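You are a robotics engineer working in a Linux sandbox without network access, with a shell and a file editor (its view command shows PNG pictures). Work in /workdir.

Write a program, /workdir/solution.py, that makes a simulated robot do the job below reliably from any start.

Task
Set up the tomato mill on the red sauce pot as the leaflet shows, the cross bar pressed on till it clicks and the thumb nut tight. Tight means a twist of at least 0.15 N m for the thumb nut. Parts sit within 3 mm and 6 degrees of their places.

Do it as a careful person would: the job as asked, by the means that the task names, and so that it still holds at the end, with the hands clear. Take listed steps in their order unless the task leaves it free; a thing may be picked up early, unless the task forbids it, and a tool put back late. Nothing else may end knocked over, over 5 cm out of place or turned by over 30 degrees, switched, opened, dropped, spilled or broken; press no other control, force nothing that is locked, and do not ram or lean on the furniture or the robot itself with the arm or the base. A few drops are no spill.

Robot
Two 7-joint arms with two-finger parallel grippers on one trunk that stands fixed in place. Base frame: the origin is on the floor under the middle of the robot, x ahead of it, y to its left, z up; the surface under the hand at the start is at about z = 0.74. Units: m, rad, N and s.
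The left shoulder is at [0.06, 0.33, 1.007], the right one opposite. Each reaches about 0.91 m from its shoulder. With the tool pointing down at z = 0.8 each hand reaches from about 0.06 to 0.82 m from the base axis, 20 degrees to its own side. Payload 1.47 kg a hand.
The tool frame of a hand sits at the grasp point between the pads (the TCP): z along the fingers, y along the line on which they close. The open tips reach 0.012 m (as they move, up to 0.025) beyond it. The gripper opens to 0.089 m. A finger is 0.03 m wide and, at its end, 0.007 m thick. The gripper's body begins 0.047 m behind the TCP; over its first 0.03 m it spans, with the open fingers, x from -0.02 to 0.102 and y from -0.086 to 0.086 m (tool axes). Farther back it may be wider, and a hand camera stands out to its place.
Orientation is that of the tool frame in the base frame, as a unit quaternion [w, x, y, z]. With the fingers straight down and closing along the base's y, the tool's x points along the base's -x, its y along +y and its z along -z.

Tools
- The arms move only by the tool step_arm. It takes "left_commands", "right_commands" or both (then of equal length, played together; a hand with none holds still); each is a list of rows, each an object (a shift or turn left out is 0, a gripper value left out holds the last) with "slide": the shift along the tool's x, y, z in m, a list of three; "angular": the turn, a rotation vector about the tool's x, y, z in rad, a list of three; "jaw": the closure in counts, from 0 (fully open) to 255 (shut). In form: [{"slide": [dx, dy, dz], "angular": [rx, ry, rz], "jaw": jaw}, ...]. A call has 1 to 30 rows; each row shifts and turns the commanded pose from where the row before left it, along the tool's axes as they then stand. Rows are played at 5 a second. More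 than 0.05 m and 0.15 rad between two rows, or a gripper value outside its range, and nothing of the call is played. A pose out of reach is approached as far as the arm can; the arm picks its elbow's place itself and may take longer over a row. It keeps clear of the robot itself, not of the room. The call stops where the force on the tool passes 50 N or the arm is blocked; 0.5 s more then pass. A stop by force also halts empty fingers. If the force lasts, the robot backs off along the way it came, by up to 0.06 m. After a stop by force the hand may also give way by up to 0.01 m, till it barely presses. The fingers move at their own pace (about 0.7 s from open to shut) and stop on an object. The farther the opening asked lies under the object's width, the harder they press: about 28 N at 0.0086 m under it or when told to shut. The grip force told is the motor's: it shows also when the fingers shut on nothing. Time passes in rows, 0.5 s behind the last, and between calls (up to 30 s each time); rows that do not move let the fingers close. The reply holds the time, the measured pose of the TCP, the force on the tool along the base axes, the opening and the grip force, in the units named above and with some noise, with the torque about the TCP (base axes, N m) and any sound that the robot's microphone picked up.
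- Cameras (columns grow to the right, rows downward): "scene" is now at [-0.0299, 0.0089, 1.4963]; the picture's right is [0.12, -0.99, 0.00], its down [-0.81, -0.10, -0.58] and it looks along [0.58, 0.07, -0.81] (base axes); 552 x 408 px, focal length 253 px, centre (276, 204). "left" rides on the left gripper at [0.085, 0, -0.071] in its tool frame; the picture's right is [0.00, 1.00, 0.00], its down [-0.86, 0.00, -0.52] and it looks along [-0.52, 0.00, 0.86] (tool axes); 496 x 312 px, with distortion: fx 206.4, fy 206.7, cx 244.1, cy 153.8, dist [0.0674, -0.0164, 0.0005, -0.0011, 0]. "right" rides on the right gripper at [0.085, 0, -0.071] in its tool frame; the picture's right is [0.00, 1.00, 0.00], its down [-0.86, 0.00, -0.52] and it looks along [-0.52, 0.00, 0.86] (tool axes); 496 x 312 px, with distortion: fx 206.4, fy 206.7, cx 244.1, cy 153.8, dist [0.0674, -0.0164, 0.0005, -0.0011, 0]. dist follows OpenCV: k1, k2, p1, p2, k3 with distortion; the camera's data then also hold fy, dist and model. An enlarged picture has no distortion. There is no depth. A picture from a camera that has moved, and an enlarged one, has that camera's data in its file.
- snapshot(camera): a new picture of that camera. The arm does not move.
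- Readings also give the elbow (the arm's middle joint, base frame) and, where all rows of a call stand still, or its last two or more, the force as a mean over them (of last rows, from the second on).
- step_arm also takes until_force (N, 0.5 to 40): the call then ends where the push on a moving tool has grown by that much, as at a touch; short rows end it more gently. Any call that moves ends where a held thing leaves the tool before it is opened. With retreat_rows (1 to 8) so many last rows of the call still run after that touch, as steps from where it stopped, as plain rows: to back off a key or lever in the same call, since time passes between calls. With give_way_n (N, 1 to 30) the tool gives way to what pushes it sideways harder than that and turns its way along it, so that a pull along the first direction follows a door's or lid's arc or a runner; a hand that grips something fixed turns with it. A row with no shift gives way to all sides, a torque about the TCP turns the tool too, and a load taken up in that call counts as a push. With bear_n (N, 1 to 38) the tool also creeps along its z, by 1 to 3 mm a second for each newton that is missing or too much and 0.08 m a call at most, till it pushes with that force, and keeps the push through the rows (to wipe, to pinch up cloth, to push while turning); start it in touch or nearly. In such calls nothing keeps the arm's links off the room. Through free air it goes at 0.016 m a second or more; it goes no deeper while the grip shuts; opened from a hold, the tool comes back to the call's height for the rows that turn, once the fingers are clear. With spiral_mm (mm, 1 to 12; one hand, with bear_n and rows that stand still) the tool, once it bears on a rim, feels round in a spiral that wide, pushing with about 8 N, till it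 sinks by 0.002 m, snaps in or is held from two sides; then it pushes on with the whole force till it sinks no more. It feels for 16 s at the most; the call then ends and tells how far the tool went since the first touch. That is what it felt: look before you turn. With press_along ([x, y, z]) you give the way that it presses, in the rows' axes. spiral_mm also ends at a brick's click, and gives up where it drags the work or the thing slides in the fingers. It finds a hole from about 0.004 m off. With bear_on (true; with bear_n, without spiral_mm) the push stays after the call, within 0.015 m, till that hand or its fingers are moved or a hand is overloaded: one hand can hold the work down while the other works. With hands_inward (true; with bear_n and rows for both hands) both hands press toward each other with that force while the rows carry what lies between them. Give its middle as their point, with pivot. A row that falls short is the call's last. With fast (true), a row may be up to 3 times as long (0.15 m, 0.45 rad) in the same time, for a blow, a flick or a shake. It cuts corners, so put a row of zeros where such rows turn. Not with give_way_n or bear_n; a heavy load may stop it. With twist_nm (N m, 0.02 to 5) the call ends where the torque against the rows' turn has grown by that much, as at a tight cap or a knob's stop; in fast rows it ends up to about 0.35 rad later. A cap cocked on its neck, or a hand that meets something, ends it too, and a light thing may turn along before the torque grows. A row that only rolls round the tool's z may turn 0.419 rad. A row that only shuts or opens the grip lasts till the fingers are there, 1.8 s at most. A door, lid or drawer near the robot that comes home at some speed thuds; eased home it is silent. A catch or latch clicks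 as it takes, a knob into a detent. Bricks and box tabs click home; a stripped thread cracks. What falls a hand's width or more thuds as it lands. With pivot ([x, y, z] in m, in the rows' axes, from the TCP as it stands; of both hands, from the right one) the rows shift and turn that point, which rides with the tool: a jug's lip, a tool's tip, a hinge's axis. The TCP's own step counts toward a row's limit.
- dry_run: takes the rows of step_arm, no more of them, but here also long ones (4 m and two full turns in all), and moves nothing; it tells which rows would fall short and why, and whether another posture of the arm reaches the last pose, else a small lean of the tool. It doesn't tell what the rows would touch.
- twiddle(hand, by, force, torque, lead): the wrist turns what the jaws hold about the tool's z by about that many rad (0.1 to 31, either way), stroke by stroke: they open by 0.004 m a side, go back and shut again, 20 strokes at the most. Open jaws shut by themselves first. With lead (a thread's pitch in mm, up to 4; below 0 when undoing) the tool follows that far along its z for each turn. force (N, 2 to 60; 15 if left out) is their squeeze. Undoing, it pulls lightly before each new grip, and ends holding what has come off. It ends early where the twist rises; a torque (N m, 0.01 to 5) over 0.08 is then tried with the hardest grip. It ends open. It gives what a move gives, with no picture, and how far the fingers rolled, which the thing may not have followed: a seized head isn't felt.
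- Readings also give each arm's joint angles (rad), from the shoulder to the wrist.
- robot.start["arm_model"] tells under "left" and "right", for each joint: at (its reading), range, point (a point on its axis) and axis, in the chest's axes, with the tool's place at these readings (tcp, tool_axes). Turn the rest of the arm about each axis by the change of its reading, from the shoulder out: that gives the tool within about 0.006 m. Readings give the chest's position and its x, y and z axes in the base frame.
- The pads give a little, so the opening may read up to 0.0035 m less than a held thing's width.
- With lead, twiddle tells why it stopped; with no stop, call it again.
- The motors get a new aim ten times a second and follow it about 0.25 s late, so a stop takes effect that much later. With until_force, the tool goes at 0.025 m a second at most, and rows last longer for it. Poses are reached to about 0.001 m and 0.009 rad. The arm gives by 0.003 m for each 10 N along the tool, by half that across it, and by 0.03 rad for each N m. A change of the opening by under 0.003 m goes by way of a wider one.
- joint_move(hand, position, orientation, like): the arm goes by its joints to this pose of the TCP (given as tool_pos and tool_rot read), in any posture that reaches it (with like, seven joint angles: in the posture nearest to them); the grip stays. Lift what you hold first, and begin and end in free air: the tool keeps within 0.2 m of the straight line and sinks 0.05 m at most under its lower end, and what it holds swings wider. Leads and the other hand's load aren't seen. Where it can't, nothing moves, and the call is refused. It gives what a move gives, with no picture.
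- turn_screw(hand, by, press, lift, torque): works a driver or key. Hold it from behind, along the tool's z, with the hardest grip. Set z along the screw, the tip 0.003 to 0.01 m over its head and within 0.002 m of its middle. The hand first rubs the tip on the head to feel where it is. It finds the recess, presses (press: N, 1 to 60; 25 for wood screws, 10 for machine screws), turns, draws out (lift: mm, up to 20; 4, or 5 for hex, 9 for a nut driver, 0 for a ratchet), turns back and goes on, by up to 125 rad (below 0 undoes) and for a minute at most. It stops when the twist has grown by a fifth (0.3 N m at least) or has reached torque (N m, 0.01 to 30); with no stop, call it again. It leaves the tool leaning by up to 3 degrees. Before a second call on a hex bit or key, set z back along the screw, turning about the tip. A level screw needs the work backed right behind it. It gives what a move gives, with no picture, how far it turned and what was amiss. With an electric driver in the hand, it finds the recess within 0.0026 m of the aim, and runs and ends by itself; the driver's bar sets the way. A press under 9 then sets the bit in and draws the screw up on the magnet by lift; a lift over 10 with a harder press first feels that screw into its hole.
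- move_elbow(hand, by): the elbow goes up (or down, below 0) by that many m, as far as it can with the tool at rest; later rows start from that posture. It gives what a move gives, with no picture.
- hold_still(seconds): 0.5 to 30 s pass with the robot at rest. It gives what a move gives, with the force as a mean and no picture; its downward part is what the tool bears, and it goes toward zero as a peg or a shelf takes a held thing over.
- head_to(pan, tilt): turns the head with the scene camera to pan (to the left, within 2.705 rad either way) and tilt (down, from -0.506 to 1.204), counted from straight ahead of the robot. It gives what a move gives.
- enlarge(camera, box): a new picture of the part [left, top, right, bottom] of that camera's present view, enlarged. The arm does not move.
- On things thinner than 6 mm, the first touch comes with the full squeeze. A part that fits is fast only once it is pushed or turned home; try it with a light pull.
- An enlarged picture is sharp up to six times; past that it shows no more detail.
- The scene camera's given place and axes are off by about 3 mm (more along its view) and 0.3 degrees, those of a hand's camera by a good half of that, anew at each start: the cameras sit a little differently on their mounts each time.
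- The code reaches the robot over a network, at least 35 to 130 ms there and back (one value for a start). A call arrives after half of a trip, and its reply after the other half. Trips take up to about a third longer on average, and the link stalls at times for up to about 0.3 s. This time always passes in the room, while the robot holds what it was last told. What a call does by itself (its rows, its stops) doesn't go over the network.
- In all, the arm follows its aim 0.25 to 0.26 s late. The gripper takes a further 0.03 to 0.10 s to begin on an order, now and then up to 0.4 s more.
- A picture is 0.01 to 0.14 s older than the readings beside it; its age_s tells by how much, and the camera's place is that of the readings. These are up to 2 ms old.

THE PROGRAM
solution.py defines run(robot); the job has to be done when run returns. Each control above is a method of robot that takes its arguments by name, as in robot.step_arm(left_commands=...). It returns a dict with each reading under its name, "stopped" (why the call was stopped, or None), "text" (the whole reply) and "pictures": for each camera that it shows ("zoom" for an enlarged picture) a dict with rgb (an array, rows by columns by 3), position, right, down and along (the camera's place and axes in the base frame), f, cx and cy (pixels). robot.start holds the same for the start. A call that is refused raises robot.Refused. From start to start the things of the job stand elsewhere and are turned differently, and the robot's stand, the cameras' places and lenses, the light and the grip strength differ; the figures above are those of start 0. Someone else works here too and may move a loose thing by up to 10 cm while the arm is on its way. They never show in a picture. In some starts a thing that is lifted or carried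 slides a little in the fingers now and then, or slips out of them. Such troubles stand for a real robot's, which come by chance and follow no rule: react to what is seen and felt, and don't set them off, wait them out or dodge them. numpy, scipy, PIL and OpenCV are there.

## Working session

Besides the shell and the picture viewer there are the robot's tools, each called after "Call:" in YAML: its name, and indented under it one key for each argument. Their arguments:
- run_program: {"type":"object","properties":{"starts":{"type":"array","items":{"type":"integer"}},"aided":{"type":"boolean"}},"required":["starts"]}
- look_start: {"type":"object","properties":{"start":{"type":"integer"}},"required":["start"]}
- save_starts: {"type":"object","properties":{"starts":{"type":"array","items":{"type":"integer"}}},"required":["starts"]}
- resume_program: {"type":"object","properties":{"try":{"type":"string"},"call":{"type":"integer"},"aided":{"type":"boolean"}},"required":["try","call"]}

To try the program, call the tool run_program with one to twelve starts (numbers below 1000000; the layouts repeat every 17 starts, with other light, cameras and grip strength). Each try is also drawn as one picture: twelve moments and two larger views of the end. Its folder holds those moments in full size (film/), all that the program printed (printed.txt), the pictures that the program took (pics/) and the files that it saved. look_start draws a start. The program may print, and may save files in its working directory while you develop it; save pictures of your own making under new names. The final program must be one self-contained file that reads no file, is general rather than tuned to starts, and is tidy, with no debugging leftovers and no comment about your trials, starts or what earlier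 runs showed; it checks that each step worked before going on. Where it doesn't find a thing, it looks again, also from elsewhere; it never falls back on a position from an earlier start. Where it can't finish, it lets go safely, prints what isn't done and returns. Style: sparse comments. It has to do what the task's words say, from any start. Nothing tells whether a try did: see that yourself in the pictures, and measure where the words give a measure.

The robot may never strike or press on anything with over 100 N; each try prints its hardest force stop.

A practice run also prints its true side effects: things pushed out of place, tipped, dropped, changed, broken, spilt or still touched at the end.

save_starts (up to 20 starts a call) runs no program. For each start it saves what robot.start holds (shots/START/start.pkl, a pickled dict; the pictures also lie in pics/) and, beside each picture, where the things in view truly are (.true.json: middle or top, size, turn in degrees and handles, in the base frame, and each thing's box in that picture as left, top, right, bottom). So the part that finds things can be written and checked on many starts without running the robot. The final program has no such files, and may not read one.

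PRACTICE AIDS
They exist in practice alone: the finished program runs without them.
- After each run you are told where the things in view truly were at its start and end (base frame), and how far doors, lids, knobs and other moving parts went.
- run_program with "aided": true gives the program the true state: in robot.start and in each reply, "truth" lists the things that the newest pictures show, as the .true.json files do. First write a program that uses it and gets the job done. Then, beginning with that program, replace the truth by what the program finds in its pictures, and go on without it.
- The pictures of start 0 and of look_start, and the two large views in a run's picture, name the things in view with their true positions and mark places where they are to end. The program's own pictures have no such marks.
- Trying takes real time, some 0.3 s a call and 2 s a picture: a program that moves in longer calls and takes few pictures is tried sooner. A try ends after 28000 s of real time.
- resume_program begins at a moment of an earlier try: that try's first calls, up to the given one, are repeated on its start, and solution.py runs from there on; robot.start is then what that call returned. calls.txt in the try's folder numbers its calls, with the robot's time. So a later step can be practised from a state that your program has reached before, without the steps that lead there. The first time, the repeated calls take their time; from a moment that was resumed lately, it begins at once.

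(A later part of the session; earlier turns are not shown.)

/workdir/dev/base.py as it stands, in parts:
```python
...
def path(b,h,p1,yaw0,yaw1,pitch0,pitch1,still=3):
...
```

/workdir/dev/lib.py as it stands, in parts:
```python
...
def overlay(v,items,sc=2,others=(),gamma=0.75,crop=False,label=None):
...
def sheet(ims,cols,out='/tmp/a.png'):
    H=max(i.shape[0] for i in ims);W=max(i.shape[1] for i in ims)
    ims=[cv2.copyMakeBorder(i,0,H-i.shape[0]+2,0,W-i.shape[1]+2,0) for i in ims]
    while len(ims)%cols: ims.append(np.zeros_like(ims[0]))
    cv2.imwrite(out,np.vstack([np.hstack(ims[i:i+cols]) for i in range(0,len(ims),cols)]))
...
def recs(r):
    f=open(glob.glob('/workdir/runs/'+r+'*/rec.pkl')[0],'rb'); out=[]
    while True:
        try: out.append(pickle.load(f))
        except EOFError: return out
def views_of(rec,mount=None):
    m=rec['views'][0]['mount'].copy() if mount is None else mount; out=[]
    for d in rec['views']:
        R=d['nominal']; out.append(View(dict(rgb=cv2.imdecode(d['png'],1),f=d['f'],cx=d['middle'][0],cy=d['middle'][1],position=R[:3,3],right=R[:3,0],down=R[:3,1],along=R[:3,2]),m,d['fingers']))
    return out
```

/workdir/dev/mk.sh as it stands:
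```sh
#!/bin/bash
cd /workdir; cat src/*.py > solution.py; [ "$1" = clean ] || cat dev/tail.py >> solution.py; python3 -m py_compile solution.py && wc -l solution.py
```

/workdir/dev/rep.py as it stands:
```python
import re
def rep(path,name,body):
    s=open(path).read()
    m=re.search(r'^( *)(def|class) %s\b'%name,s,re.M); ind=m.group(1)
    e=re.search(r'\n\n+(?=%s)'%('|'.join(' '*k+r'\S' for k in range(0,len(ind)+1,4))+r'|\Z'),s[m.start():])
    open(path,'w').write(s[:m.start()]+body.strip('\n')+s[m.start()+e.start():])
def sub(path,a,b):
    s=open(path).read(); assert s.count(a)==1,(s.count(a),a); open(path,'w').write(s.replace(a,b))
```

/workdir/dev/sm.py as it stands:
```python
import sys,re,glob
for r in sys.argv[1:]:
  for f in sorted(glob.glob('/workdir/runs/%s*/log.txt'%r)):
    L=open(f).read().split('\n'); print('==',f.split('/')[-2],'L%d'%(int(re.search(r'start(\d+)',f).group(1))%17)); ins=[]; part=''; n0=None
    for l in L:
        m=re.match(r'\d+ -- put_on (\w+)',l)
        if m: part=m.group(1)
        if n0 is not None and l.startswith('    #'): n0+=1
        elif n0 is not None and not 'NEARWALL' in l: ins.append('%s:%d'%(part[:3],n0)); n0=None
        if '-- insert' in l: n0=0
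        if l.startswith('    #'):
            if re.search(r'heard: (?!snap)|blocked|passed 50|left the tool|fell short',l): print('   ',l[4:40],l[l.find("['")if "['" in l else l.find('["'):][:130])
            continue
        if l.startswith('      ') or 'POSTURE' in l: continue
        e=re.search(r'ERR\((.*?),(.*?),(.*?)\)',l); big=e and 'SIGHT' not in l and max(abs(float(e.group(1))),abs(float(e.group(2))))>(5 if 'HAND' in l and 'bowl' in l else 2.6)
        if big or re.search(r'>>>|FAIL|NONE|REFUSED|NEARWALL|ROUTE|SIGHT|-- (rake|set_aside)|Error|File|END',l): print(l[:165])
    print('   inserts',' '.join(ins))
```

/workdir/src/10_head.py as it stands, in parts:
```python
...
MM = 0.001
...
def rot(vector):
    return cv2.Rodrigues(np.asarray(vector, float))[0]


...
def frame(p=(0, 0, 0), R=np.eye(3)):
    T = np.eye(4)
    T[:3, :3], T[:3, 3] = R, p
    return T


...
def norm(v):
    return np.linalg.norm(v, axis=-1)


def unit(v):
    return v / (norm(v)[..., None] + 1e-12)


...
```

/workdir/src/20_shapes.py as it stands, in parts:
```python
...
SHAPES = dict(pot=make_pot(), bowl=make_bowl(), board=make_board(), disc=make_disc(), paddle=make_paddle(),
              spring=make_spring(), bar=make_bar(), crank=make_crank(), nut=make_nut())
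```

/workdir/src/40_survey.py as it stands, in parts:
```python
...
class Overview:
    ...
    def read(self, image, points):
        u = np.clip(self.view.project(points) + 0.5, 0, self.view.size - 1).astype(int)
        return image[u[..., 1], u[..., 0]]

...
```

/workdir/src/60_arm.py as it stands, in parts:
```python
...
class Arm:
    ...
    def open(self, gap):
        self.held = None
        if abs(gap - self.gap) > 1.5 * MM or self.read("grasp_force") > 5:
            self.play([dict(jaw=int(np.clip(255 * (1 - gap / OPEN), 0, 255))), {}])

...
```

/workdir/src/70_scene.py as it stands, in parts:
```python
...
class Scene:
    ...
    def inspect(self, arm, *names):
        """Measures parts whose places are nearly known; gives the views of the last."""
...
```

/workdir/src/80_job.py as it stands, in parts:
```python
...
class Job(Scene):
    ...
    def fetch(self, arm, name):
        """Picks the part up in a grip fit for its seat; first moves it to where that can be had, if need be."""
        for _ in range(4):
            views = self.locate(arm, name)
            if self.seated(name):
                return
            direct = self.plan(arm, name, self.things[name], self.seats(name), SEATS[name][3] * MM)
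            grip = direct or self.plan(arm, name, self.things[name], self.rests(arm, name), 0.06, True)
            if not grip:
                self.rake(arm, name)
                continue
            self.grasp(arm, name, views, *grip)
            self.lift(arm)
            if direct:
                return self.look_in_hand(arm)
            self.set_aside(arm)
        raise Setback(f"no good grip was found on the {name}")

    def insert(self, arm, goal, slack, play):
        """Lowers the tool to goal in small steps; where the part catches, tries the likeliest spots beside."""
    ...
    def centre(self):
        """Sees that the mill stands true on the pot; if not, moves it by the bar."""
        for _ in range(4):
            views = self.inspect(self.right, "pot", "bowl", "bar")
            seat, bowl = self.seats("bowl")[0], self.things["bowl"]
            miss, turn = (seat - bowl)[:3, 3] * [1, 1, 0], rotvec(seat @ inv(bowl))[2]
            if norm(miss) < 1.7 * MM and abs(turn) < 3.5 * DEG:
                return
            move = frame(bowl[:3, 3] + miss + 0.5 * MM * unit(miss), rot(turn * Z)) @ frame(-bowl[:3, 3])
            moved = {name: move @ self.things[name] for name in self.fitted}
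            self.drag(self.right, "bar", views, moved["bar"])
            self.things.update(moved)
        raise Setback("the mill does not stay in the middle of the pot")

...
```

```bash
cd /workdir; cut -c1-170 runs/029_start42/log.txt | grep -v joint_move | head -60; cat /tmp/sv.out
```

```text
748 -- centre call 410
758 MATCH#0 pot ok [0.65 0.65 0.6 ] (560.3,79.8,740.0) y179.8 l0.0 ERR(0.4,-0.1,-0.1) dy-0.2 tilt0 cpu4 [-1.5 -0.9  3.4  3.2 -0.8  0.9]
758 MATCH#1 bowl ok [0.67 0.61 0.61] (557.2,84.1,804.6) y-179.9 l0.3 ERR(0.3,0.9,0.5) dy0.1 tilt0 cpu9 [-1.5 -0.9  3.4  3.2 -0.8  0.9]
758 MATCH#2 bar ok [0.84 0.63 0.71] (557.6,83.3,888.4) y90.1 l0.5 ERR(-0.4,0.3,-0.1) dy0.1 tilt0 cpu4 [-1.5 -0.9  3.4  3.2 -0.8  0.9]
758 -- drag bar call 422
    #425 step_arm r t779.2 p[557.2, 33.6, 985.5] F[-0.4, -0.1, 0.8] M[-0.01, -0.01, 0.03] gap 40.0 q3 -0.01 
    #426 step_arm r t782.9 p[557.5, 51.8, 917.2] F[-0.8, 0.2, -1.1] M[0.03, -0.01, 0.0] gap 40.0 q3 0.00 
    #427 step_arm r t784.1 p[557.5, 51.8, 917.3] F[-0.1, -0.7, -0.3] M[0.03, 0.01, -0.01] gap 24.0 q3 0.00 
784 GRASP#3 bar ok [0.84 0.63 0.7  0.68] (557.6,83.3,888.3) y90.1 l0.4 ERR(-0.5,0.3,-0.1) dy0.1 tilt0 gap 24.0
    #428 step_arm r t785.3 p[559.5, 48.9, 917.2] F[-0.8, 3.1, 1.2] M[0.02, 0.07, 0.03] gap 24.0 q3 0.00 
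    #429 step_arm r t786.4 p[559.8, 48.5, 917.2] F[-2.2, 2.5, 2.0] M[0.03, 0.03, 0.01] gap 24.0 q3 0.00 
    #430 step_arm r t787.6 p[560.5, 46.2, 917.3] F[-2.8, 1.5, 2.3] M[0.04, 0.04, 0.05] gap 24.0 q3 0.00 
    #431 step_arm r t788.7 p[560.8, 46.2, 917.3] F[-3.8, 0.0, 1.8] M[0.08, 0.03, 0.07] gap 24.0 q3 0.00 
    #432 step_arm r t790.3 p[560.7, 46.1, 917.3] F[-0.2, -0.8, -1.6] M[-0.01, 0.03, -0.02] gap 36.5 q3 0.00 
    #433 step_arm r t792.1 p[562.3, 45.0, 976.8] F[0.8, -0.6, -0.5] M[0.04, -0.02, -0.02] gap 36.5 q3 -0.01 
803 MATCH#4 pot ok [0.67 0.68 0.57] (559.8,79.9,740.1) y179.9 l0.1 ERR(-0.2,-0.0,-0.0) dy-0.1 tilt0 cpu4 [-1.5 -0.9  3.4  3.2 -0.8  0.9]
803 MATCH#5 bowl ok [0.67 0.58 0.6 ] (560.1,78.7,804.7) y-179.9 l0.3 ERR(0.2,0.4,0.6) dy0.1 tilt0 cpu9 [-1.5 -0.9  3.4  3.2 -0.8  0.9]
803 MATCH#6 bar ok [0.87 0.63 0.73] (560.5,78.0,888.3) y90.0 l0.4 ERR(-0.6,-0.1,-0.2) dy0.0 tilt0 cpu3 [-1.5 -0.9  3.4  3.2 -0.8  0.9]
823 >>> The mill is set up.
823 END cpu 40 
      pot {'centre': [0.56, 0.08, 0.79], 'yaw': 0.0, 'tilt': 0, 'foot_top_z': [0.74, 0.84]} 
      bowl {'centre': [0.508, 0.078, 0.852], 'yaw': 90.0, 'tilt': 0, 'foot_top_z': [0.804, 0.901]} 
      disc {'centre': [0.561, 0.076, 0.819], 'yaw': 78.0, 'tilt': 0, 'foot_top_z': [0.808, 0.83]} 
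      paddle {'centre': [0.56, 0.078, 0.872], 'yaw': -78.0, 'tilt': 2, 'foot_top_z': [0.809, 0.935]} 
      spring {'centre': [0.561, 0.077, 0.871], 'yaw': 26.0, 'tilt': 178, 'foot_top_z': [0.854, 0.888]} 
      crank {'centre': [0.546, 0.118, 0.93], 'yaw': 109.0, 'tilt': 2, 'foot_top_z': [0.903, 0.957]} 
      bar {'centre': [0.561, 0.078, 0.892], 'yaw': 90.0, 'tilt': 0, 'foot_top_z': [0.888, 0.896]} 
      nut {'centre': [0.559, 0.08, 0.928], 'yaw': 107.0, 'tilt': 2, 'foot_top_z': [0.918, 0.938]} 
      board {'centre': [0.619, -0.193, 0.754], 'yaw': -95.0, 'tilt': 0, 'foot_top_z': [0.74, 0.768]} 
      leaflet {'centre': [0.897, 0.031, 0.873], 'yaw': -87.0, 'tilt': 0, 'foot_top_z': [0.74, 1.005]}
L0 [ 0.15  -0.484  0.641] | pot 0.40/0.06 e4 y-1 t0/0 2s | spr 0.44/0.12 e18 y0 t90/0 2s 
L1 [ 0.29  -0.474  0.646] | pot 0.44/0.13 e11 y-0 t0/0 1s | spr 0.35/0.11 e37 y0 t90/0 1s 
L2 [ 0.15  -0.475  0.637] | pot 0.52/0.07 e5 y-0 t0/0 1s 
L3 [ 0.15  -0.528  0.598] | pot 0.42/0.09 e3 y-1 t0/0 1s 
L4 [ 0.15  -0.536  0.595] | pot 0.33/0.08 e8 y-12 t0/0 1s 
L5 [ 0.15  -0.479  0.637] | pot 0.48/0.07 e5 y-1 t0/0 1s 
L6 [ 0.15  -0.58   0.537] | pot 0.53/0.08 e3 y0 t0/0 2s 
L7 [ 0.15  -0.533  0.596] | pot 0.36/0.09 e2 y6 t0/0 2s 
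L8 [ 0.15  -0.475  0.64 ] | pot 0.50/0.04 e4 y0 t0/0 1s 
L9 [ 0.283 -0.684  0.441] | pot 0.38/0.11 e4 y-0 t0/0 1s 
L10 [ 0.15  -0.584  0.541] | pot 0.42/0.06 e4 y0 t0/0 1s 
L11 [ 0.15  -0.526  0.586] | pot 0.61/0.07 e2 y0 t0/0 1s 
L12 [ 0.282 -0.48   0.634] | pot 0.56/0.11 e4 y-7 t0/0 2s 
L13 [ 0.15  -0.578  0.535] | pot 0.52/0.07 e7 y-0 t0/0 1s | spr 0.30/0.09 e17 y0 t90/0 1s 
L14 [ 0.15  -0.479  0.636] | pot 0.62/0.09 e1 y0 t0/0 1s 
L15 [ 0.15  -0.579  0.542] | pot 0.52/0.07 e2 y-0 t0/0 1s | spr 0.40/0.02 e24 y0 t90/0 1s 
L16 [ 0.15  -0.535  0.585] | pot 0.55/0.08 e5 y-0 t0/0 1s 
```

```bash
cd /workdir; grep -B5 -A1 "slipped out" runs/02[5-7]*/log.txt | cut -c6-230 | sed 's/\/log.txt//' | grep -v "^$" | head -60
```

```text
026_start50-81 HAND#4 bowl ok [0.32, 0.58, 0.55, 0.48] d [-0.4  0.   2.2] [-2.2 -0.1  1.2] (485.3,362.2,763.6) y16.9 l2.1 ERR(-1.3,1.0,3.3) dy-0.1 tilt2 cpu2
026_start50-81 -- put_on bowl call 37
026_start50-    #38 joint_move l t84.5 p[574.8, 347.0, 952.2] F[0.3, 0.2, 0.4] M[0.01, -0.03, -0.01] gap 6.3 q3 -0.04 
026_start50-    #39 joint_move l t85.6 p[574.7, 345.0, 949.3] F[0.6, -0.1, 0.9] M[0.01, -0.02, -0.03] gap 0.0 q3 -0.04 ['stopped (left hand): the held thing left the tool; the commanded pose is now the measured one']
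026_start50-84 POSTURE [ 0.47 -0.32  0.    2.63  0.15  0.36 -1.79] [0.031, 0.546, -0.035, 1.319, -0.058, 1.702, 1.365]
026_start50:86 >>> setback: the bowl slipped out of the hand
026_start50-86 -- back_off call 39
027_start35-451 GRASP#41 bar ok [0.92 0.72 0.92] (577.7,-361.5,739.8) y154.1 l0.0 ERR(-0.3,-0.5,-0.2) dy0.1 tilt0 gap 24.2
027_start35-    #322 step_arm r t453.4 p[577.0, -361.3, 796.1] F[-0.3, 0.1, -1.2] M[0.01, 0.03, 0.02] gap 24.2 q3 0.02 
027_start35-453 HAND#42 bar ok [0.9, 0.91, 0.9, 0.9] d [0.2 0.1 0.5] [-0.  -0.3 -0.2] (577.9,-361.8,768.9) y154.3 l0.3 ERR(-0.1,0.2,-0.7) dy0.3 tilt0 cpu0
027_start35-453 -- put_on bar call 323
027_start35-    #324 joint_move r t456.0 p[594.8, 49.2, 970.7] F[-0.4, 1.2, 0.4] M[-0.14, -0.11, 0.02] gap 0.0 q3 0.02 ['stopped (right hand): the held thing left the tool; the commanded pose is now the measured one']
027_start35:456 >>> setback: the bar slipped out of the hand
027_start35-456 -- back_off call 324
027_start40-    #254 step_arm r t389.4 p[500.1, -276.0, 836.4] F[0.5, -0.5, -0.5] M[-0.02, 0.01, 0.02] gap 37.5 q3 -0.05 
027_start40-    #255 step_arm r t393.2 p[499.3, -275.5, 765.5] F[-0.3, -0.5, -0.4] M[0.01, 0.01, -0.01] gap 37.5 q3 -0.04 
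027_start40-    #256 step_arm r t394.4 p[499.3, -275.5, 765.6] F[1.0, 0.2, -1.0] M[0.08, -0.05, 0.01] gap 24.0 q3 -0.04 
027_start40-394 GRASP#38 bar ok [0.83 0.69 0.94] (499.8,-275.5,739.9) y45.1 l0.0 ERR(-0.2,-0.5,-0.1) dy0.1 tilt0 gap 24.0
027_start40-    #257 step_arm r t396.5 p[500.9, -275.6, 796.8] F[-0.1, -0.6, -0.4] M[0.02, 0.01, 0.02] gap 0.3 q3 -0.05 ['stopped in row 7 (right hand): the held thing left the tool; the commanded pose is now the meas
027_start40:396 >>> setback: the bar slipped out of the hand
027_start40-396 -- back_off call 257
```

```bash
cd /workdir; grep -A14 "slipped out" runs/027_start35/log.txt | cut -c1-200; grep -A6 "slipped out" runs/026_start50/log.txt | cut -c1-200; cat runs/027_start35/printed.txt | head; grep -n "heard" runs/02[5-7]*/log.txt | grep -v snap | cut -c1-250 | head
```

```text
456 >>> setback: the bar slipped out of the hand
456 -- back_off call 324
    #325 step_arm r t457.4 p[596.4, 46.2, 990.8] F[-0.6, 0.8, -0.1] M[0.01, 0.03, -0.02] gap 0.0 q3 0.02 
457 -- install bar call 325
    #326 joint_move r t458.9 p[567.9, 48.7, 1063.1] F[-0.7, -0.4, 0.9] M[0.02, 0.03, 0.03] gap 0.0 q3 -0.01 
    #328 joint_move r t461.8 p[601.1, 17.0, 1054.9] F[0.1, 0.3, -0.4] M[-0.01, 0.0, 0.0] gap 0.0 q3 -0.03 
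462 MATCH#43 bowl ok [0.75 0.66] (580.3,74.8,804.5) y176.4 l0.2 ERR(0.3,0.3,0.5) dy0.4 tilt0 cpu4 
    #330 joint_move r t467.5 p[552.9, 53.4, 984.8] F[0.3, 0.6, -0.2] M[0.0, -0.02, 0.0] gap 0.0 q3 0.00 
    #333 joint_move r t470.4 p[554.3, 52.3, 984.2] F[0.0, 0.0, -0.5] M[0.01, -0.02, 0.03] gap 0.0 q3 0.02 
470 MATCH#44 spring ok [0.58 0.67] (578.8,77.5,849.2) y66.7 l4.4 ERR(-1.3,1.7,-5.5) dy0.0 tilt0 cpu1 
470 MATCH#45 paddle ok [0.7  0.66] (579.8,75.1,810.7) y2.3 l0.1 ERR(-0.1,0.2,-0.3) dy0.3 tilt0 cpu1 
    #336 joint_move r t474.4 p[300.3, -310.2, 1299.8] F[0.6, 0.1, -0.5] M[-0.04, 0.04, 0.03] gap 0.0 q3 -0.02 
    #337 head_to r t475.4 p[299.6, -310.3, 1300.0] F[0.1, 0.1, 1.3] M[-0.01, -0.03, 0.01] gap 0.0 q3 -0.01 
474 SIGHT#46 bar ['(632.8,-263.4,740.0) y-2.5 l0.0ERR(4.8,-2.4,-0.0) dy-1.5 tilt3'] cpu2
    #347 joint_move r t481.6 p[603.3, -269.3, 894.5] F[0.2, -0.1, 0.8] M[-0.03, -0.01, -0.01] gap 0.0 q3 0.01 
86 >>> setback: the bowl slipped out of the hand
86 -- back_off call 39
    #40 step_arm l t87.4 p[575.5, 345.0, 985.5] F[-0.5, 0.9, -0.5] M[0.0, -0.02, -0.01] gap 0.0 q3 -0.04 
87 -- install bowl call 40
87 -- bring_pot call 40
    #41 joint_move l t89.5 p[506.1, 67.2, 949.9] F[-0.1, -0.3, 0.0] M[0.02, -0.02, 0.02] gap 0.0 q3 0.09 
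    #43 joint_move l t92.4 p[479.2, 94.5, 942.5] F[0.2, 0.0, 0.1] M[0.03, 0.03, 0.04] gap 0.0 q3 0.11 
('The mill is set up.',)
```

```bash
cd /workdir; python3 - <<'E'
import sys; sys.path.insert(0,'dev')
from rep import *
J='src/80_job.py'
sub(J,'''        for _ in range(4):
            views = self.inspect(self.right, "pot", "bowl", "bar")''','''        for tolerance in (1.0, 1.2, 1.6, 2.0):
            views = self.inspect(self.right, "pot", "bowl", "bar")''')
sub(J,'''norm(miss) < 1.7 * MM and''','''norm(miss) < tolerance * MM and''')
sub(J,'''frame(bowl[:3, 3] + miss + 0.5 * MM * unit(miss), rot(turn * Z))''','''frame(bowl[:3, 3] + miss, rot(turn * Z))''')
E
dev/mk.sh
```

```text
1767 solution.py
```

Call:
run_program:
  starts: [37,38,39,41,43,46]
  aided: true

```text
start 37: the program ran to its end; ended at 976 s after 720 calls; force stops 0; side effects: none; picture: runs/030_start37/film.png
truly, at the start (base frame, m): sauce pot middle [0.616, 0.065, 0.79], turned -3.0 degrees; mill bowl middle [0.673, 0.363, 0.788], turned -55.0 degrees; sieve disc middle [0.528, -0.174, 0.751], turned 13.0 degrees; mill paddle middle [0.648, -0.401, 0.8], turned -93.0 degrees; coil spring middle [0.73, -0.092, 0.757], turned 43.0 degrees; mill crank middle [0.424, -0.035, 0.765], turned 85.0 degrees; cross bar middle [0.632, -0.466, 0.744], turned -16.0 degrees; thumb nut middle [0.782, -0.338, 0.75], turned -44.0 degrees; drying board middle [0.678, -0.233, 0.754], turned -88.0 degrees
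truly, at the end (base frame, m): sauce pot middle [0.594, 0.053, 0.79], turned -4.0 degrees; mill bowl middle [0.541, 0.055, 0.852], turned 86.0 degrees; sieve disc middle [0.593, 0.052, 0.819], turned 21.0 degrees; mill paddle middle [0.594, 0.052, 0.871], turned -34.0 degrees; coil spring middle [0.594, 0.052, 0.871], turned 111.0 degrees; mill crank middle [0.618, 0.088, 0.927], turned 56.0 degrees; cross bar middle [0.593, 0.051, 0.892], turned 86.0 degrees; thumb nut middle [0.622, -0.277, 0.75], turned 160.0 degrees; drying board middle [0.678, -0.233, 0.754], turned -88.0 degrees
('Not done:', 'fit the nut, tighten the

start 38: the program ran to its end; ended at 1040 s after 534 calls; force stops 0; side effects: none; picture: runs/030_start38/film.png
truly, at the start (base frame, m): sauce pot middle [0.579, 0.031, 0.79], turned 1.0 degrees; mill bowl middle [0.474, 0.352, 0.788], turned 25.0 degrees; sieve disc middle [0.442, -0.164, 0.751], turned -44.0 degrees; mill paddle middle [0.582, -0.494, 0.801], turned 22.0 degrees; coil spring middle [0.726, -0.334, 0.757], turned -17.0 degrees; mill crank middle [0.464, -0.32, 0.765], turned 56.0 degrees; cross bar middle [0.527, -0.424, 0.744], turned -14.0 degrees; thumb nut middle [0.36, -0.021, 0.75], turned -124.0 degrees; drying board middle [0.635, -0.235, 0.754], turned -90.0 degrees
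truly, at the end (base frame, m): sauce pot middle [0.579, 0.031, 0.79], turned 1.0 degrees; mill bowl middle [0.528, 0.029, 0.852], turned 90.0 degrees; sieve disc middle [0.581, 0.029, 0.819], turned -117.0 degrees; mill paddle middle [0.58, 0.03, 0.871], turned 123.0 degrees; coil spring middle [0.579, 0.03, 0.871], turned 52.0 degrees; mill crank middle [0.553, 0.063, 0.93], turned 129.0 degrees; cross bar middle [0.58, 0.029, 0.892], turned 90.0 degrees; thumb nut middle [0.579, 0.031, 0.928], turned 129.0 degrees
('The mill is set up.',)

start 39: the program ran to its end; ended at 934 s after 517 calls; force stops 0; side effects: none; picture: runs/030_start39/film.png
truly, at the start (base frame, m): sauce pot middle [0.63, 0.08, 0.79], turned -7.0 degrees; mill bowl middle [0.503, 0.406, 0.788], turned 28.0 degrees; sieve disc middle [0.421, -0.124, 0.751], turned 177.0 degrees; mill paddle middle [0.598, -0.362, 0.801], turned -143.0 degrees; coil spring middle [0.603, -0.064, 0.757], turned -97.0 degrees; mill crank middle [0.565, -0.135, 0.765], turned 155.0 degrees; cross bar middle [0.568, -0.406, 0.744], turned -33.0 degrees; thumb nut middle [0.465, -0.229, 0.75], turned -76.0 degrees
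truly, at the end (base frame, m): sauce pot middle [0.58, 0.07, 0.79], turned -7.0 degrees; mill bowl middle [0.528, 0.077, 0.852], turned 83.0 degrees; sieve disc middle [0.581, 0.071, 0.819], turned -162.0 degrees; mill paddle middle [0.58, 0.071, 0.872], turned -138.0 degrees; coil spring middle [0.58, 0.072, 0.871], turned -151.0 degrees; mill crank middle [0.548, 0.099, 0.93], turned 139.0 degrees; cross bar middle [0.58, 0.07, 0.892], turned -97.0 degrees; thumb nut middle [0.579, 0.072, 0.928], turned 141.0 degrees
('The mill is set up.',)

start 41: the program ran to its end; ended at 480 s after 376 calls; force stops 0; side effects: none; picture: runs/030_start41/film.png
truly, at the start (base frame, m): sauce pot middle [0.571, 0.041, 0.79], turned -4.0 degrees; mill bowl middle [0.661, 0.352, 0.788], turned -50.0 degrees; sieve disc middle [0.367, -0.194, 0.751], turned 66.0 degrees; mill paddle middle [0.344, -0.374, 0.801], turned -60.0 degrees; coil spring middle [0.528, -0.086, 0.757], turned -158.0 degrees; mill crank middle [0.697, -0.436, 0.765], turned 138.0 degrees; cross bar middle [0.487, -0.386, 0.744], turned 10.0 degrees; thumb nut middle [0.805, -0.043, 0.75], turned -124.0 degrees; drying board middle [0.685, -0.235, 0.754], turned -90.0 degrees
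truly, at the end (base frame, m): sauce pot middle [0.571, 0.041, 0.79], turned -4.0 degrees; mill bowl middle [0.523, 0.044, 0.852], turned 89.0 degrees; sieve disc middle [0.577, 0.043, 0.819], turned 160.0 degrees; mill paddle middle [0.577, 0.043, 0.871], turned -34.0 degrees; coil spring middle [0.526, 0.054, 0.836], turned 136.0 degrees; mill crank middle [0.697, -0.436, 0.765], turned 138.0 degrees; cross bar middle [0.487, -0.386, 0.744], turned 10.0 degrees; thumb nut middle [0.805, -0.043, 0.75], turned -124.0 degrees; drying board middle [0.685, -0.235, 0.754], turned -90.0 degrees
('Not done:', 'fit the spring, fit the b

start 43: the program ran to its end; ended at 971 s after 508 calls; force stops 0; side effects: none; picture: runs/030_start43/film.png
truly, at the start (base frame, m): sauce pot middle [0.686, -0.107, 0.79], turned -5.0 degrees; mill bowl middle [0.691, 0.161, 0.788], turned -84.0 degrees; sieve disc middle [0.564, -0.305, 0.751], turned -16.0 degrees; mill paddle middle [0.724, -0.577, 0.8], turned 94.0 degrees; coil spring middle [0.546, -0.56, 0.757], turned -168.0 degrees; mill crank middle [0.61, -0.458, 0.765], turned -108.0 degrees; cross bar middle [0.579, -0.619, 0.744], turned -9.0 degrees; thumb nut middle [0.724, -0.241, 0.75], turned -67.0 degrees
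truly, at the end (base frame, m): sauce pot middle [0.686, -0.107, 0.79], turned -5.0 degrees; mill bowl middle [0.634, -0.102, 0.852], turned 85.0 degrees; sieve disc middle [0.687, -0.107, 0.819], turned 35.0 degrees; mill paddle middle [0.686, -0.106, 0.872], turned 41.0 degrees; coil spring middle [0.686, -0.106, 0.871], turned 169.0 degrees; mill crank middle [0.655, -0.078, 0.93], turned 137.0 degrees; cross bar middle [0.686, -0.107, 0.892], turned 85.0 degrees; thumb nut middle [0.685, -0.106, 0.928], turned 76.0 degrees
('The mill is set up.',)

start 46: the program ran to its end; ended at 928 s after 462 calls; force stops 0; side effects: none; picture: runs/030_start46/film.png
truly, at the start (base frame, m): sauce pot middle [0.725, 0.113, 0.79], turned 180.0 degrees; mill bowl middle [0.557, 0.397, 0.788], turned -67.0 degrees; sieve disc middle [0.475, -0.065, 0.751], turned -133.0 degrees; mill paddle middle [0.814, -0.062, 0.801], turned -151.0 degrees; coil spring middle [0.698, -0.289, 0.748], turned -1.0 degrees; mill crank middle [0.505, -0.22, 0.765], turned 0.0 degrees; cross bar middle [0.646, -0.32, 0.744], turned -4.0 degrees; thumb nut middle [0.574, -0.38, 0.75], turned -8.0 degrees
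truly, at the end (base frame, m): sauce pot middle [0.586, 0.061, 0.79], turned 178.0 degrees; mill bowl middle [0.534, 0.063, 0.852], turned 88.0 degrees; sieve disc middle [0.586, 0.061, 0.819], turned -52.0 degrees; mill paddle middle [0.586, 0.062, 0.871], turned 41.0 degrees; coil spring middle [0.586, 0.062, 0.871], turned 51.0 degrees; mill crank middle [0.556, 0.089, 0.931], turned 138.0 degrees; cross bar middle [0.587, 0.061, 0.892], turned 88.0 degrees; thumb nut middle [0.586, 0.062, 0.928], turned 57.0 degrees
('The mill is set up.',)
```

```bash
cd /workdir; python3 dev/sm.py 030 | cut -c1-175 | head -120
```

```text
== 030_start37 L3
104 >>> setback: the bowl slipped out of the hand
    #51 step_arm l t105.3 p[671.2, 413.2 ['stopped in row 2 (left hand): the held thing left the tool; the commanded pose is now the measured one']
418 PLAN bar  NONE cpu0
432 >>> setback: the hand did not get hold of the bar
440 MATCH#41 bar FAIL [0.06 0.04] (625.5,-489.7,747.7) y154.4 l1.4 ERR(-78.4,-75.7,5.0) dy-9.6 tilt0 cpu1 
440 >>> the bar is not where it was expected: looking further
443 SIGHT#42 bar ['(707.5,-411.7,740.0) y163.7 l0.0ERR(3.5,2.3,-0.0) dy-0.3 tilt0'] cpu2
670 HAND#63 nut ok [0.45, 0.38, 0.37, 0.37] d [ 4.4  0.1 -3.1] [  0. -18.   0.] (592.5,52.1,965.9) y54.1 l17.8 ERR(4.3,-0.6,8.5) dy0.0 tilt4 cpu1
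869 >>> setback: the nut does not go into its place
870 -- set_aside call 655
870 >>> setback: there is no free spot for the nut
897 MATCH#68 nut FAIL [0.27 0.23] (561.8,54.0,975.9) y36.4 l7.2 ERR(-8.6,8.0,27.9) dy0.0 tilt32 cpu1 
897 >>> the nut is not where it was expected: looking further
902 SIGHT#69 nut [] cpu1
910 SIGHT#70 nut ['(545.9,-304.0,752.9) y155.7 l89.9ERR(-136.2,41.7,-230.0) dy0.0 tilt4', '(547.4,-296.1,759.1) y-0.9 l180.0ERR(-138.6,40.9,-230.0) dy0.0 tilt4'] cpu
    #690 joint_move r t916.1 p[513.7, -2 ['stopped (right hand): the held thing left the tool; the commanded pose is now the measured one']
916 >>> the nut slipped out of the hand: looking further
920 MATCH#71 nut FAIL [0.25 0.08] (565.3,-293.0,752.5) y89.9 l87.1 ERR(-47.1,-16.0,-0.1) dy0.0 tilt180 cpu1 
920 >>> the nut is not where it was expected: looking further
923 SIGHT#72 nut ['(621.7,-278.4,759.2) y1.9 l179.6ERR(-0.3,-1.4,0.0) dy0.0 tilt180', '(619.5,-278.4,740.0) y1.4 l0.0ERR(-2.5,-1.4,0.0) dy0.0 tilt180'] cpu3
933 PLAN nut  NONE cpu0
933 PLAN nut makeshift NONE cpu0
933 -- rake nut call 704
933 >>> setback: the nut lies where the hand cannot get at it
945 PLAN nut  NONE cpu0
945 PLAN nut makeshift NONE cpu0
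945 -- rake nut call 709
945 >>> setback: the nut lies where the hand cannot get at it
956 PLAN nut  NONE cpu0
956 PLAN nut makeshift NONE cpu0
956 -- rake nut call 714
956 >>> setback: the nut lies where the hand cannot get at it
968 PLAN nut  NONE cpu0
968 PLAN nut makeshift NONE cpu0
968 -- rake nut call 719
968 >>> setback: the nut lies where the hand cannot get at it
976 >>> Not done: fit the nut, tighten the nut, centre the mill
976 END cpu 197 
   inserts bow:14 dis:14 pad:17 spr:40 bar:102 cra:22 nut:187
== 030_start38 L4
250 BASE#21 bowl ok [0.34] (578.4,32.7,803.6) y-179.5 l0.2 ERR(4.5,-4.8,-0.5) dy4.5 tilt0 gap 10.0
310 >>> setback: the paddle does not sit in its place
426 PLAN bar  NONE cpu0
440 -- set_aside call 263
569 GRASP#48 crank the crank has been moved [0.55 0.8  0.02] (441.4,-353.5,740.0) y55.9 l0.0 ERR(67.6,44.7,-0.0) dy-3.1 tilt0 gap 35.7
569 >>> setback: the crank has been moved
578 MATCH#49 crank FAIL [0.09 0.11] (413.3,-330.5,753.6) y42.7 l0.3 ERR(39.5,67.6,13.3) dy-16.3 tilt0 cpu1 
578 >>> the crank is not where it was expected: looking further
583 SIGHT#50 crank ['(376.1,-399.1,740.0) y58.4 l0.0ERR(2.2,-0.9,-0.0) dy-0.6 tilt0'] cpu2
914 >>> setback: the nut is not tight
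1040 >>> The mill is set up.
1040 END cpu 207 
   inserts bow:14 dis:13 pad:44 spr:40 bar:64 cra:19 nut:14
== 030_start39 L5
386 PLAN bar  NONE cpu0
400 -- set_aside call 249
934 >>> The mill is set up.
934 END cpu 191 
   inserts bow:16 dis:14 pad:20 spr:41 bar:42 cra:21 nut:65
== 030_start41 L7
300 ROUTE#28 cost 212 stops 2 held spring from (524.8,-88.2,814.5) y-138.8 l150.0 to (568.7,35.4,1002.6) y-126.5 l148.7
305 BASE#29 bowl ok [0.33] (571.6,40.8,804.0) y175.9 l0.3 ERR(-3.2,-2.4,-0.1) dy-3.1 tilt0 gap 17.5
305 HAND#30 spring ok [0.56, 0.55, 0.48, 0.48] d [-7.3  0.1  7.1] [ 0.1  8.6 -0.1] (574.6,44.0,957.2) y-7.9 l8.4 ERR(4.2,6.9,-2.1) dy0.0 tilt1 cpu1
309 HAND#31 spring ok [0.45, 0.45, 0.51, 0.38] d [-0.3  0.  -0.4] [ 0.1 -0.1 -0.1] (570.9,39.3,937.8) y-7.9 l0.0 ERR(5.0,6.3,1.6) dy0.0 tilt10 cpu1
359 MATCH#32 spring FAIL [0.49 0.02] (570.9,40.1,854.3) y-6.4 l5.1 ERR(44.1,-15.0,27.5) dy0.0 tilt87 cpu1 
359 >>> setback: the spring is not where it was expected
384 MATCH#35 spring FAIL [0.48 0.05] (576.4,43.1,860.7) y-8.8 l17.0 ERR(47.0,-14.3,32.8) dy0.0 tilt87 cpu3 
384 >>> the spring is not where it was expected: looking further
390 SIGHT#36 spring [] cpu3
400 SIGHT#37 spring [] cpu0
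404 SIGHT#38 spring [] cpu0
408 SIGHT#39 spring [] cpu1
412 SIGHT#40 spring [] cpu0
412 >>> setback: the spring is nowhere to be seen
415 SIGHT#41 spring [] cpu2
423 SIGHT#42 spring [] cpu0
426 SIGHT#43 spring [] cpu0
430 SIGHT#44 spring [] cpu1
434 SIGHT#45 spring [] cpu0
434 >>> setback: the spring is nowhere to be seen
438 SIGHT#46 spring [] cpu2
445 SIGHT#47 spring [] cpu0
449 SIGHT#48 spring [] cpu0
453 SIGHT#49 spring [] cpu1
457 SIGHT#50 spring [] cpu0
457 >>> setback: the spring is nowhere to be seen
460 SIGHT#51 spring [] cpu2
468 SIGHT#52 spring [] cpu0
471 SIGHT#53 spring [] cpu0
475 SIGHT#54 spring [] cpu1
479 SIGHT#55 spring [] cpu0
479 >>> setback: the spring is nowhere to be seen
479 >>> Not done: fit the spring, fit the bar, fit the crank, fit the nut, tighten the nut, centre the mill
479 END cpu 152 
   inserts bow:13 dis:13 pad:19 spr:47
== 030_start43 L9
71 PLAN bowl  NONE cpu1
79 GRASP#3 bowl the bowl has been moved [0.9  0.82 0.06] (637.9,156.3,740.0) y5.5 l0.1 ERR(-61.3,-13.0,0.1) dy1.5 tilt0 gap 18.6
79 >>> setback: the bowl has been moved
97 MATCH#5 bowl FAIL [0.06 0.06] (653.9,182.7,740.0) y0.0 l0.0 ERR(-58.3,11.2,0.1) dy-5.0 tilt0 cpu4 
97 >>> the bowl is not where it was expected: looking further
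103 SIGHT#6 bowl ['(724.2,173.1,739.9) y4.6 l0.1ERR(12.0,1.6,-0.1) dy-0.4 tilt0'] cpu8
120 PLAN bowl  NONE cpu1
135 -- set_aside call 63
456 PLAN bar  NONE cpu0
468 -- set_aside call 277
468 >>> setback: there is no free spot for the bar
473 -- set_aside call 278
473 >>> setback: there is no free spot for the bar
480 MATCH#43 bar FAIL [0.16 0.31] (593.4,-639.4,900.5) y-178.7 l4.7 ERR(47.1,-39.4,-97.8) dy3.3 tilt10 cpu1 
480 >>> the bar is not where it was expected: looking further
    #283 joint_move r t482.8 p[474.5, -4 ['heard: thud, thud']
    #284 joint_move r t483.9 p[465.4, -4 ['stopped (right hand): the held thing left the tool; the commanded pose is now the measured one']
484 >>> setback: the bar slipped out of the hand
486 SIGHT#44 bar ['(494.7,-417.7,740.0) y58.1 l0.0ERR(8.7,-0.7,-0.0) dy0.1 tilt0', '(481.0,-439.7,740.0) y58.1 l0.0ERR(-5.0,-22.7,-0.0) dy0.1 tilt0', '(490.9,-415.0,
971 >>> The mill is set up.
971 END cpu 224 
   inserts bow:16 dis:14 pad:19 spr:42 bar:35 cra:22 nut:22
== 030_start46 L12
```

```bash
cd /workdir; awk '/-- install spring/{f=1} f' runs/030_start41/log.txt | cut -c1-180 | head -36;  awk '/-- install nut/{f=1} f' runs/030_start37/log.txt | cut -c1-180 | head -34
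```

```text
272 -- install spring call 149
    #150 joint_move r t278.5 p[495.2, -96.7, 950.3] F[-1.1, -0.5, 0.0] M[0.01, -0.01, 0.0] gap 22.4 q3 0.04 
    #151 joint_move r t279.6 p[495.1, -97.0, 851.0] F[0.2, -0.2, 0.5] M[0.01, -0.01, 0.02] gap 22.4 q3 0.04 
    #153 joint_move r t282.6 p[467.8, -109.1, 833.9] F[-1.0, 0.4, 0.0] M[0.02, 0.0, 0.02] gap 22.4 q3 0.10 
283 MATCH#25 spring ok [0.57 0.67] (528.5,-85.7,739.9) y-2.0 l0.0 ERR(0.7,0.3,-0.2) dy0.0 tilt0 cpu3 
283 PLAN spring  tilt 30 pitch 30 yaw -121 gap 31 q [0.42 0.12 0.   2.4  1.03 0.34 1.59] cpu3
    #155 step_arm r t289.0 p[468.0, -109.1, 833.9] F[-0.3, 0.2, -0.2] M[-0.03, 0.01, 0.02] gap 31.1 q3 0.10 
    #156 joint_move r t291.0 p[508.5, -119.1, 845.0] F[0.6, 0.3, -1.0] M[0.0, 0.01, -0.04] gap 31.1 q3 0.10 
    #158 step_arm r t292.9 p[498.0, -111.1, 845.2] F[-1.2, 0.8, -0.9] M[0.02, 0.01, 0.02] gap 31.1 q3 0.13 
    #159 step_arm r t296.4 p[524.5, -88.0, 784.3] F[-0.1, 0.2, -0.3] M[-0.02, 0.0, 0.0] gap 31.1 q3 0.19 
    #160 step_arm r t297.7 p[524.6, -88.0, 784.3] F[-0.3, 0.5, 0.3] M[-0.03, -0.02, -0.01] gap 17.5 q3 0.19 
298 GRASP#26 spring ok [0.53 0.57 0.57] (527.9,-85.4,740.1) y-19.9 l0.0 ERR(0.0,0.6,-0.1) dy0.0 tilt0 gap 17.5
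    #161 step_arm r t299.7 p[524.5, -87.2, 814.4] F[-0.1, -0.3, 0.0] M[-0.01, 0.01, -0.01] gap 17.5 q3 0.08 
300 HAND#27 spring ok [0.49, 0.5, 0.45, 0.42] d [0.1 0.1 0.2] [-0.1  1.2  0.1] (527.1,-84.7,770.0) y-19.9 l1.2 ERR(0.5,0.5,-0.3) dy0.0 tilt0 cpu1
300 -- put_on spring call 162
300 ROUTE#28 cost 212 stops 2 held spring from (524.8,-88.2,814.5) y-138.8 l150.0 to (568.7,35.4,1002.6) y-126.5 l148.7
    #163 joint_move r t303.8 p[524.1, -87.9, 950.4] F[0.2, -0.1, 0.3] M[0.0, 0.04, -0.02] gap 17.5 q3 0.03 
    #164 joint_move r t305.2 p[568.7, 35.7, 1002.8] F[-0.3, 0.4, -1.0] M[0.0, -0.01, 0.0] gap 17.5 q3 -0.01 
305 BASE#29 bowl ok [0.33] (571.6,40.8,804.0) y175.9 l0.3 ERR(-3.2,-2.4,-0.1) dy-3.1 tilt0 gap 17.5
305 HAND#30 spring ok [0.56, 0.55, 0.48, 0.48] d [-7.3  0.1  7.1] [ 0.1  8.6 -0.1] (574.6,44.0,957.2) y-7.9 l8.4 ERR(4.2,6.9,-2.1) dy0.0 tilt1 cpu1
    #167 step_arm r t307.5 p[561.3, 26.3, 1002.0] F[0.4, -0.1, -0.4] M[-0.01, 0.01, 0.05] gap 17.5 q3 0.06 
    #168 step_arm r t309.3 p[561.1, 25.8, 980.9] F[0.1, -0.3, -0.4] M[-0.02, -0.04, -0.03] gap 17.5 q3 0.07 
309 HAND#31 spring ok [0.45, 0.45, 0.51, 0.38] d [-0.3  0.  -0.4] [ 0.1 -0.1 -0.1] (570.9,39.3,937.8) y-7.9 l0.0 ERR(5.0,6.3,1.6) dy0.0 tilt10 cpu1
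    #170 step_arm r t311.3 p[561.2, 25.8, 980.0] F[0.5, 0.5, 1.0] M[-0.03, 0.01, 0.03] gap 17.5 q3 0.07 
311 -- insert call 170
    #171 step_arm r t312.5 p[562.3, 25.9, 980.8] F[0.0, -0.2, -0.1] M[0.01, -0.01, 0.01] gap 17.5 q3 0.07 
    #172 step_arm r t313.8 p[561.4, 25.7, 981.0] F[-0.3, 0.4, 0.2] M[0.0, 0.0, 0.02] gap 17.5 q3 0.07 
    #173 step_arm r t314.6 p[561.4, 25.7, 978.2] F[-0.2, 0.5, 0.7] M[-0.01, 0.01, 0.01] gap 17.5 q3 0.08 
    #174 step_arm r t315.4 p[561.0, 25.7, 975.6] F[-0.2, 0.2, -0.2] M[0.0, -0.01, 0.0] gap 17.5 q3 0.08 
    #175 step_arm r t316.2 p[561.1, 25.8, 973.1] F[-0.6, 0.6, -0.6] M[0.0, 0.0, -0.01] gap 17.5 q3 0.08 
    #176 step_arm r t317.0 p[561.0, 26.0, 971.0] F[0.4, -0.3, 0.0] M[-0.01, 0.0, 0.03] gap 17.5 q3 0.09 
    #177 step_arm r t317.8 p[561.2, 24.9, 968.2] F[0.6, -0.7, -1.2] M[0.01, -0.02, 0.02] gap 17.5 q3 0.09 
    #178 step_arm r t318.6 p[561.2, 25.6, 966.0] F[-0.6, -0.3, 0.4] M[0.05, 0.0, 0.04] gap 17.5 q3 0.09 
    #179 step_arm r t319.4 p[561.3, 24.7, 962.7] F[-0.3, -0.3, 0.1] M[0.04, -0.02, 0.01] gap 17.5 q3 0.10 
    #180 step_arm r t320.2 p[561.3, 25.3, 960.4] F[-0.1, 0.8, -0.9] M[0.01, 0.06, 0.0] gap 17.5 q3 0.10 
    #181 step_arm r t321.0 p[561.2, 25.6, 958.0] F[0.1, -0.1, -0.7] M[-0.06, 0.01, -0.02] gap 17.5 q3 0.10 
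644 -- install nut call 447
    #448 joint_move r t651.9 p[748.1, -334.9, 845.5] F[0.2, 0.6, -0.6] M[0.02, 0.0, 0.01] gap 34.1 q3 0.00 
    #450 joint_move r t654.9 p[750.6, -333.3, 846.3] F[-1.1, 0.3, -0.1] M[0.02, 0.0, 0.01] gap 34.1 q3 -0.02 
655 MATCH#59 nut ok [0.65 0.56] (782.1,-338.5,740.0) y19.4 l0.0 ERR(0.1,-0.5,0.0) dy0.0 tilt0 cpu1 
655 PLAN nut  tilt 15 pitch 15 yaw -46 gap 40 q [ 0.06  0.84  0.    1.22 -0.25  0.92  1.  ] cpu1
    #452 step_arm r t657.8 p[750.6, -333.7, 846.5] F[-0.7, -0.2, 1.3] M[-0.02, 0.01, 0.01] gap 40.3 q3 -0.02 
    #453 joint_move r t659.3 p[768.5, -323.6, 839.7] F[0.3, -0.2, -0.2] M[0.0, 0.01, 0.0] gap 40.3 q3 0.00 
    #455 step_arm r t660.4 p[767.2, -325.0, 839.6] F[0.2, -0.5, 0.0] M[-0.01, 0.02, -0.03] gap 40.3 q3 0.01 
    #456 step_arm r t664.0 p[780.6, -337.9, 772.0] F[-0.2, 0.0, -0.2] M[0.0, 0.0, -0.02] gap 40.3 q3 -0.00 
    #457 step_arm r t665.4 p[780.5, -337.7, 772.1] F[0.8, -1.2, -1.0] M[-0.02, 0.03, 0.01] gap 26.2 q3 -0.00 
665 GRASP#60 nut ok [0.67 0.59 0.5 ] (782.1,-338.4,740.0) y21.8 l0.0 ERR(0.1,-0.5,0.0) dy0.0 tilt0 gap 26.2
    #458 step_arm r t667.5 p[781.1, -338.0, 801.7] F[-0.4, 0.9, -0.5] M[-0.02, -0.02, 0.0] gap 26.2 q3 0.00 
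668 HAND#61 nut ok [0.76, 0.76, 0.59, 0.76] d [ 3.7  0.3 -2.5] [-0.1 -3.8 -0.1] (783.3,-340.5,773.3) y21.9 l3.9 ERR(1.8,-2.0,2.8) dy0.0 tilt1 cpu0
668 -- put_on nut call 459
    #460 joint_move r t669.7 p[588.1, 53.5, 989.0] F[-0.1, 0.5, -0.8] M[-0.02, 0.01, 0.0] gap 25.6 q3 0.01 
670 BASE#62 bowl ok [0.58] (592.6,50.5,804.0) y175.7 l0.3 ERR(0.8,-0.7,0.1) dy-0.3 tilt0 gap 25.6
670 HAND#63 nut ok [0.45, 0.38, 0.37, 0.37] d [ 4.4  0.1 -3.1] [  0. -18.   0.] (592.5,52.1,965.9) y54.1 l17.8 ERR(4.3,-0.6,8.5) dy0.0 tilt4 cpu1
    #463 step_arm r t672.5 p[581.9, 54.7, 980.5] F[0.2, -0.3, -0.4] M[0.01, 0.02, -0.02] gap 25.6 q3 -0.10 
    #464 step_arm r t674.5 p[582.7, 54.4, 961.8] F[-0.1, 1.1, -0.3] M[-0.01, 0.03, 0.01] gap 25.6 q3 -0.11 ["stopped in row 6 (right hand): the force on the tool changed by as much
    #465 step_arm r t675.5 p[583.5, 54.3, 967.0] F[-0.2, 1.2, 0.7] M[-0.01, -0.02, -0.03] gap 25.6 q3 -0.10 
676 HAND#64 nut ok [0.38, 0.46, 0.4, 0.48] d [ 3.  0. -3.] [-0.  -0.6  0. ] (595.1,51.3,950.6) y53.2 l0.5 ERR(2.1,-0.8,17.6) dy0.0 tilt22 cpu1
    #467 step_arm r t677.1 p[583.8, 54.7, 961.7] F[-0.5, -0.5, 8.8] M[-0.04, -0.07, -0.02] gap 25.6 q3 -0.12 
677 -- insert call 467
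    #468 step_arm r t678.4 p[581.3, 55.3, 961.3] F[-0.9, -0.8, 9.3] M[-0.04, -0.06, -0.05] gap 25.6 q3 -0.11 
    #469 step_arm r t679.6 p[580.2, 54.4, 954.4] F[-0.1, -0.1, 3.0] M[0.01, -0.01, -0.01] gap 25.2 q3 -0.11 
    #470 step_arm r t680.8 p[580.2, 54.5, 954.4] F[0.1, -0.3, 2.5] M[0.01, -0.03, -0.01] gap 25.2 q3 -0.11 
    #471 step_arm r t681.9 p[580.7, 54.6, 954.4] F[-1.5, -1.3, 5.1] M[-0.02, 0.01, -0.02] gap 25.2 q3 -0.11 
    #472 step_arm r t682.7 p[581.0, 54.4, 954.3] F[-1.4, 0.8, 8.1] M[-0.03, -0.02, 0.02] gap 25.2 q3 -0.12 
    #473 step_arm r t683.5 p[581.0, 54.5, 954.3] F[-2.2, -1.6, 11.0] M[-0.06, -0.06, -0.07] gap 25.2 q3 -0.12 
    #474 step_arm r t684.5 p[580.0, 53.6, 955.8] F[0.2, -0.3, -0.1] M[-0.02, 0.0, 0.0] gap 25.2 q3 -0.11 
    #475 step_arm r t685.8 p[580.4, 54.2, 956.5] F[-0.1, -0.5, -0.7] M[0.02, 0.01, -0.03] gap 25.2 q3 -0.11 
    #476 step_arm r t686.6 p[580.5, 54.6, 954.8] F[1.1, 0.0, 1.8] M[0.0, 0.0, -0.03] gap 25.2 q3 -0.11 
    #477 step_arm r t687.4 p[580.7, 54.7, 954.4] F[-0.8, -0.3, 4.1] M[-0.01, -0.01, 0.0] gap 25.2 q3 -0.11 
    #478 step_arm r t688.2 p[580.9, 54.7, 954.3] F[-2.0, -2.3, 7.2] M[-0.05, -0.01, -0.01] gap 25.2 q3 -0.11 
```

```bash
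cd /workdir; export OMP_NUM_THREADS=1 OPENBLAS_NUM_THREADS=1; rm -f /tmp/a.png; cat > dev/hv.py <<'E'
# usage: hv.py RUN:idx,idx ...  -> overlays of recorded views
exec(open('/workdir/dev/lib.py').read())
ims=[]
for a in sys.argv[1:]:
    run,idx=a.split(':'); R=recs(run)
    for i in map(int,idx.split(',')):
        r=R[i]
        for v in views_of(r): ims.append(overlay(v,[(SHAPES[r['name']],r['T'])],1.05,(),0.65,label='%s %d %s'%(run[-2:],i,r['kind'])))
sheet(ims,3)
E
python3 dev/hv.py 030_start41:26,27,30,31 030_start37:61,63,64,66
```

```text
(no output)
```

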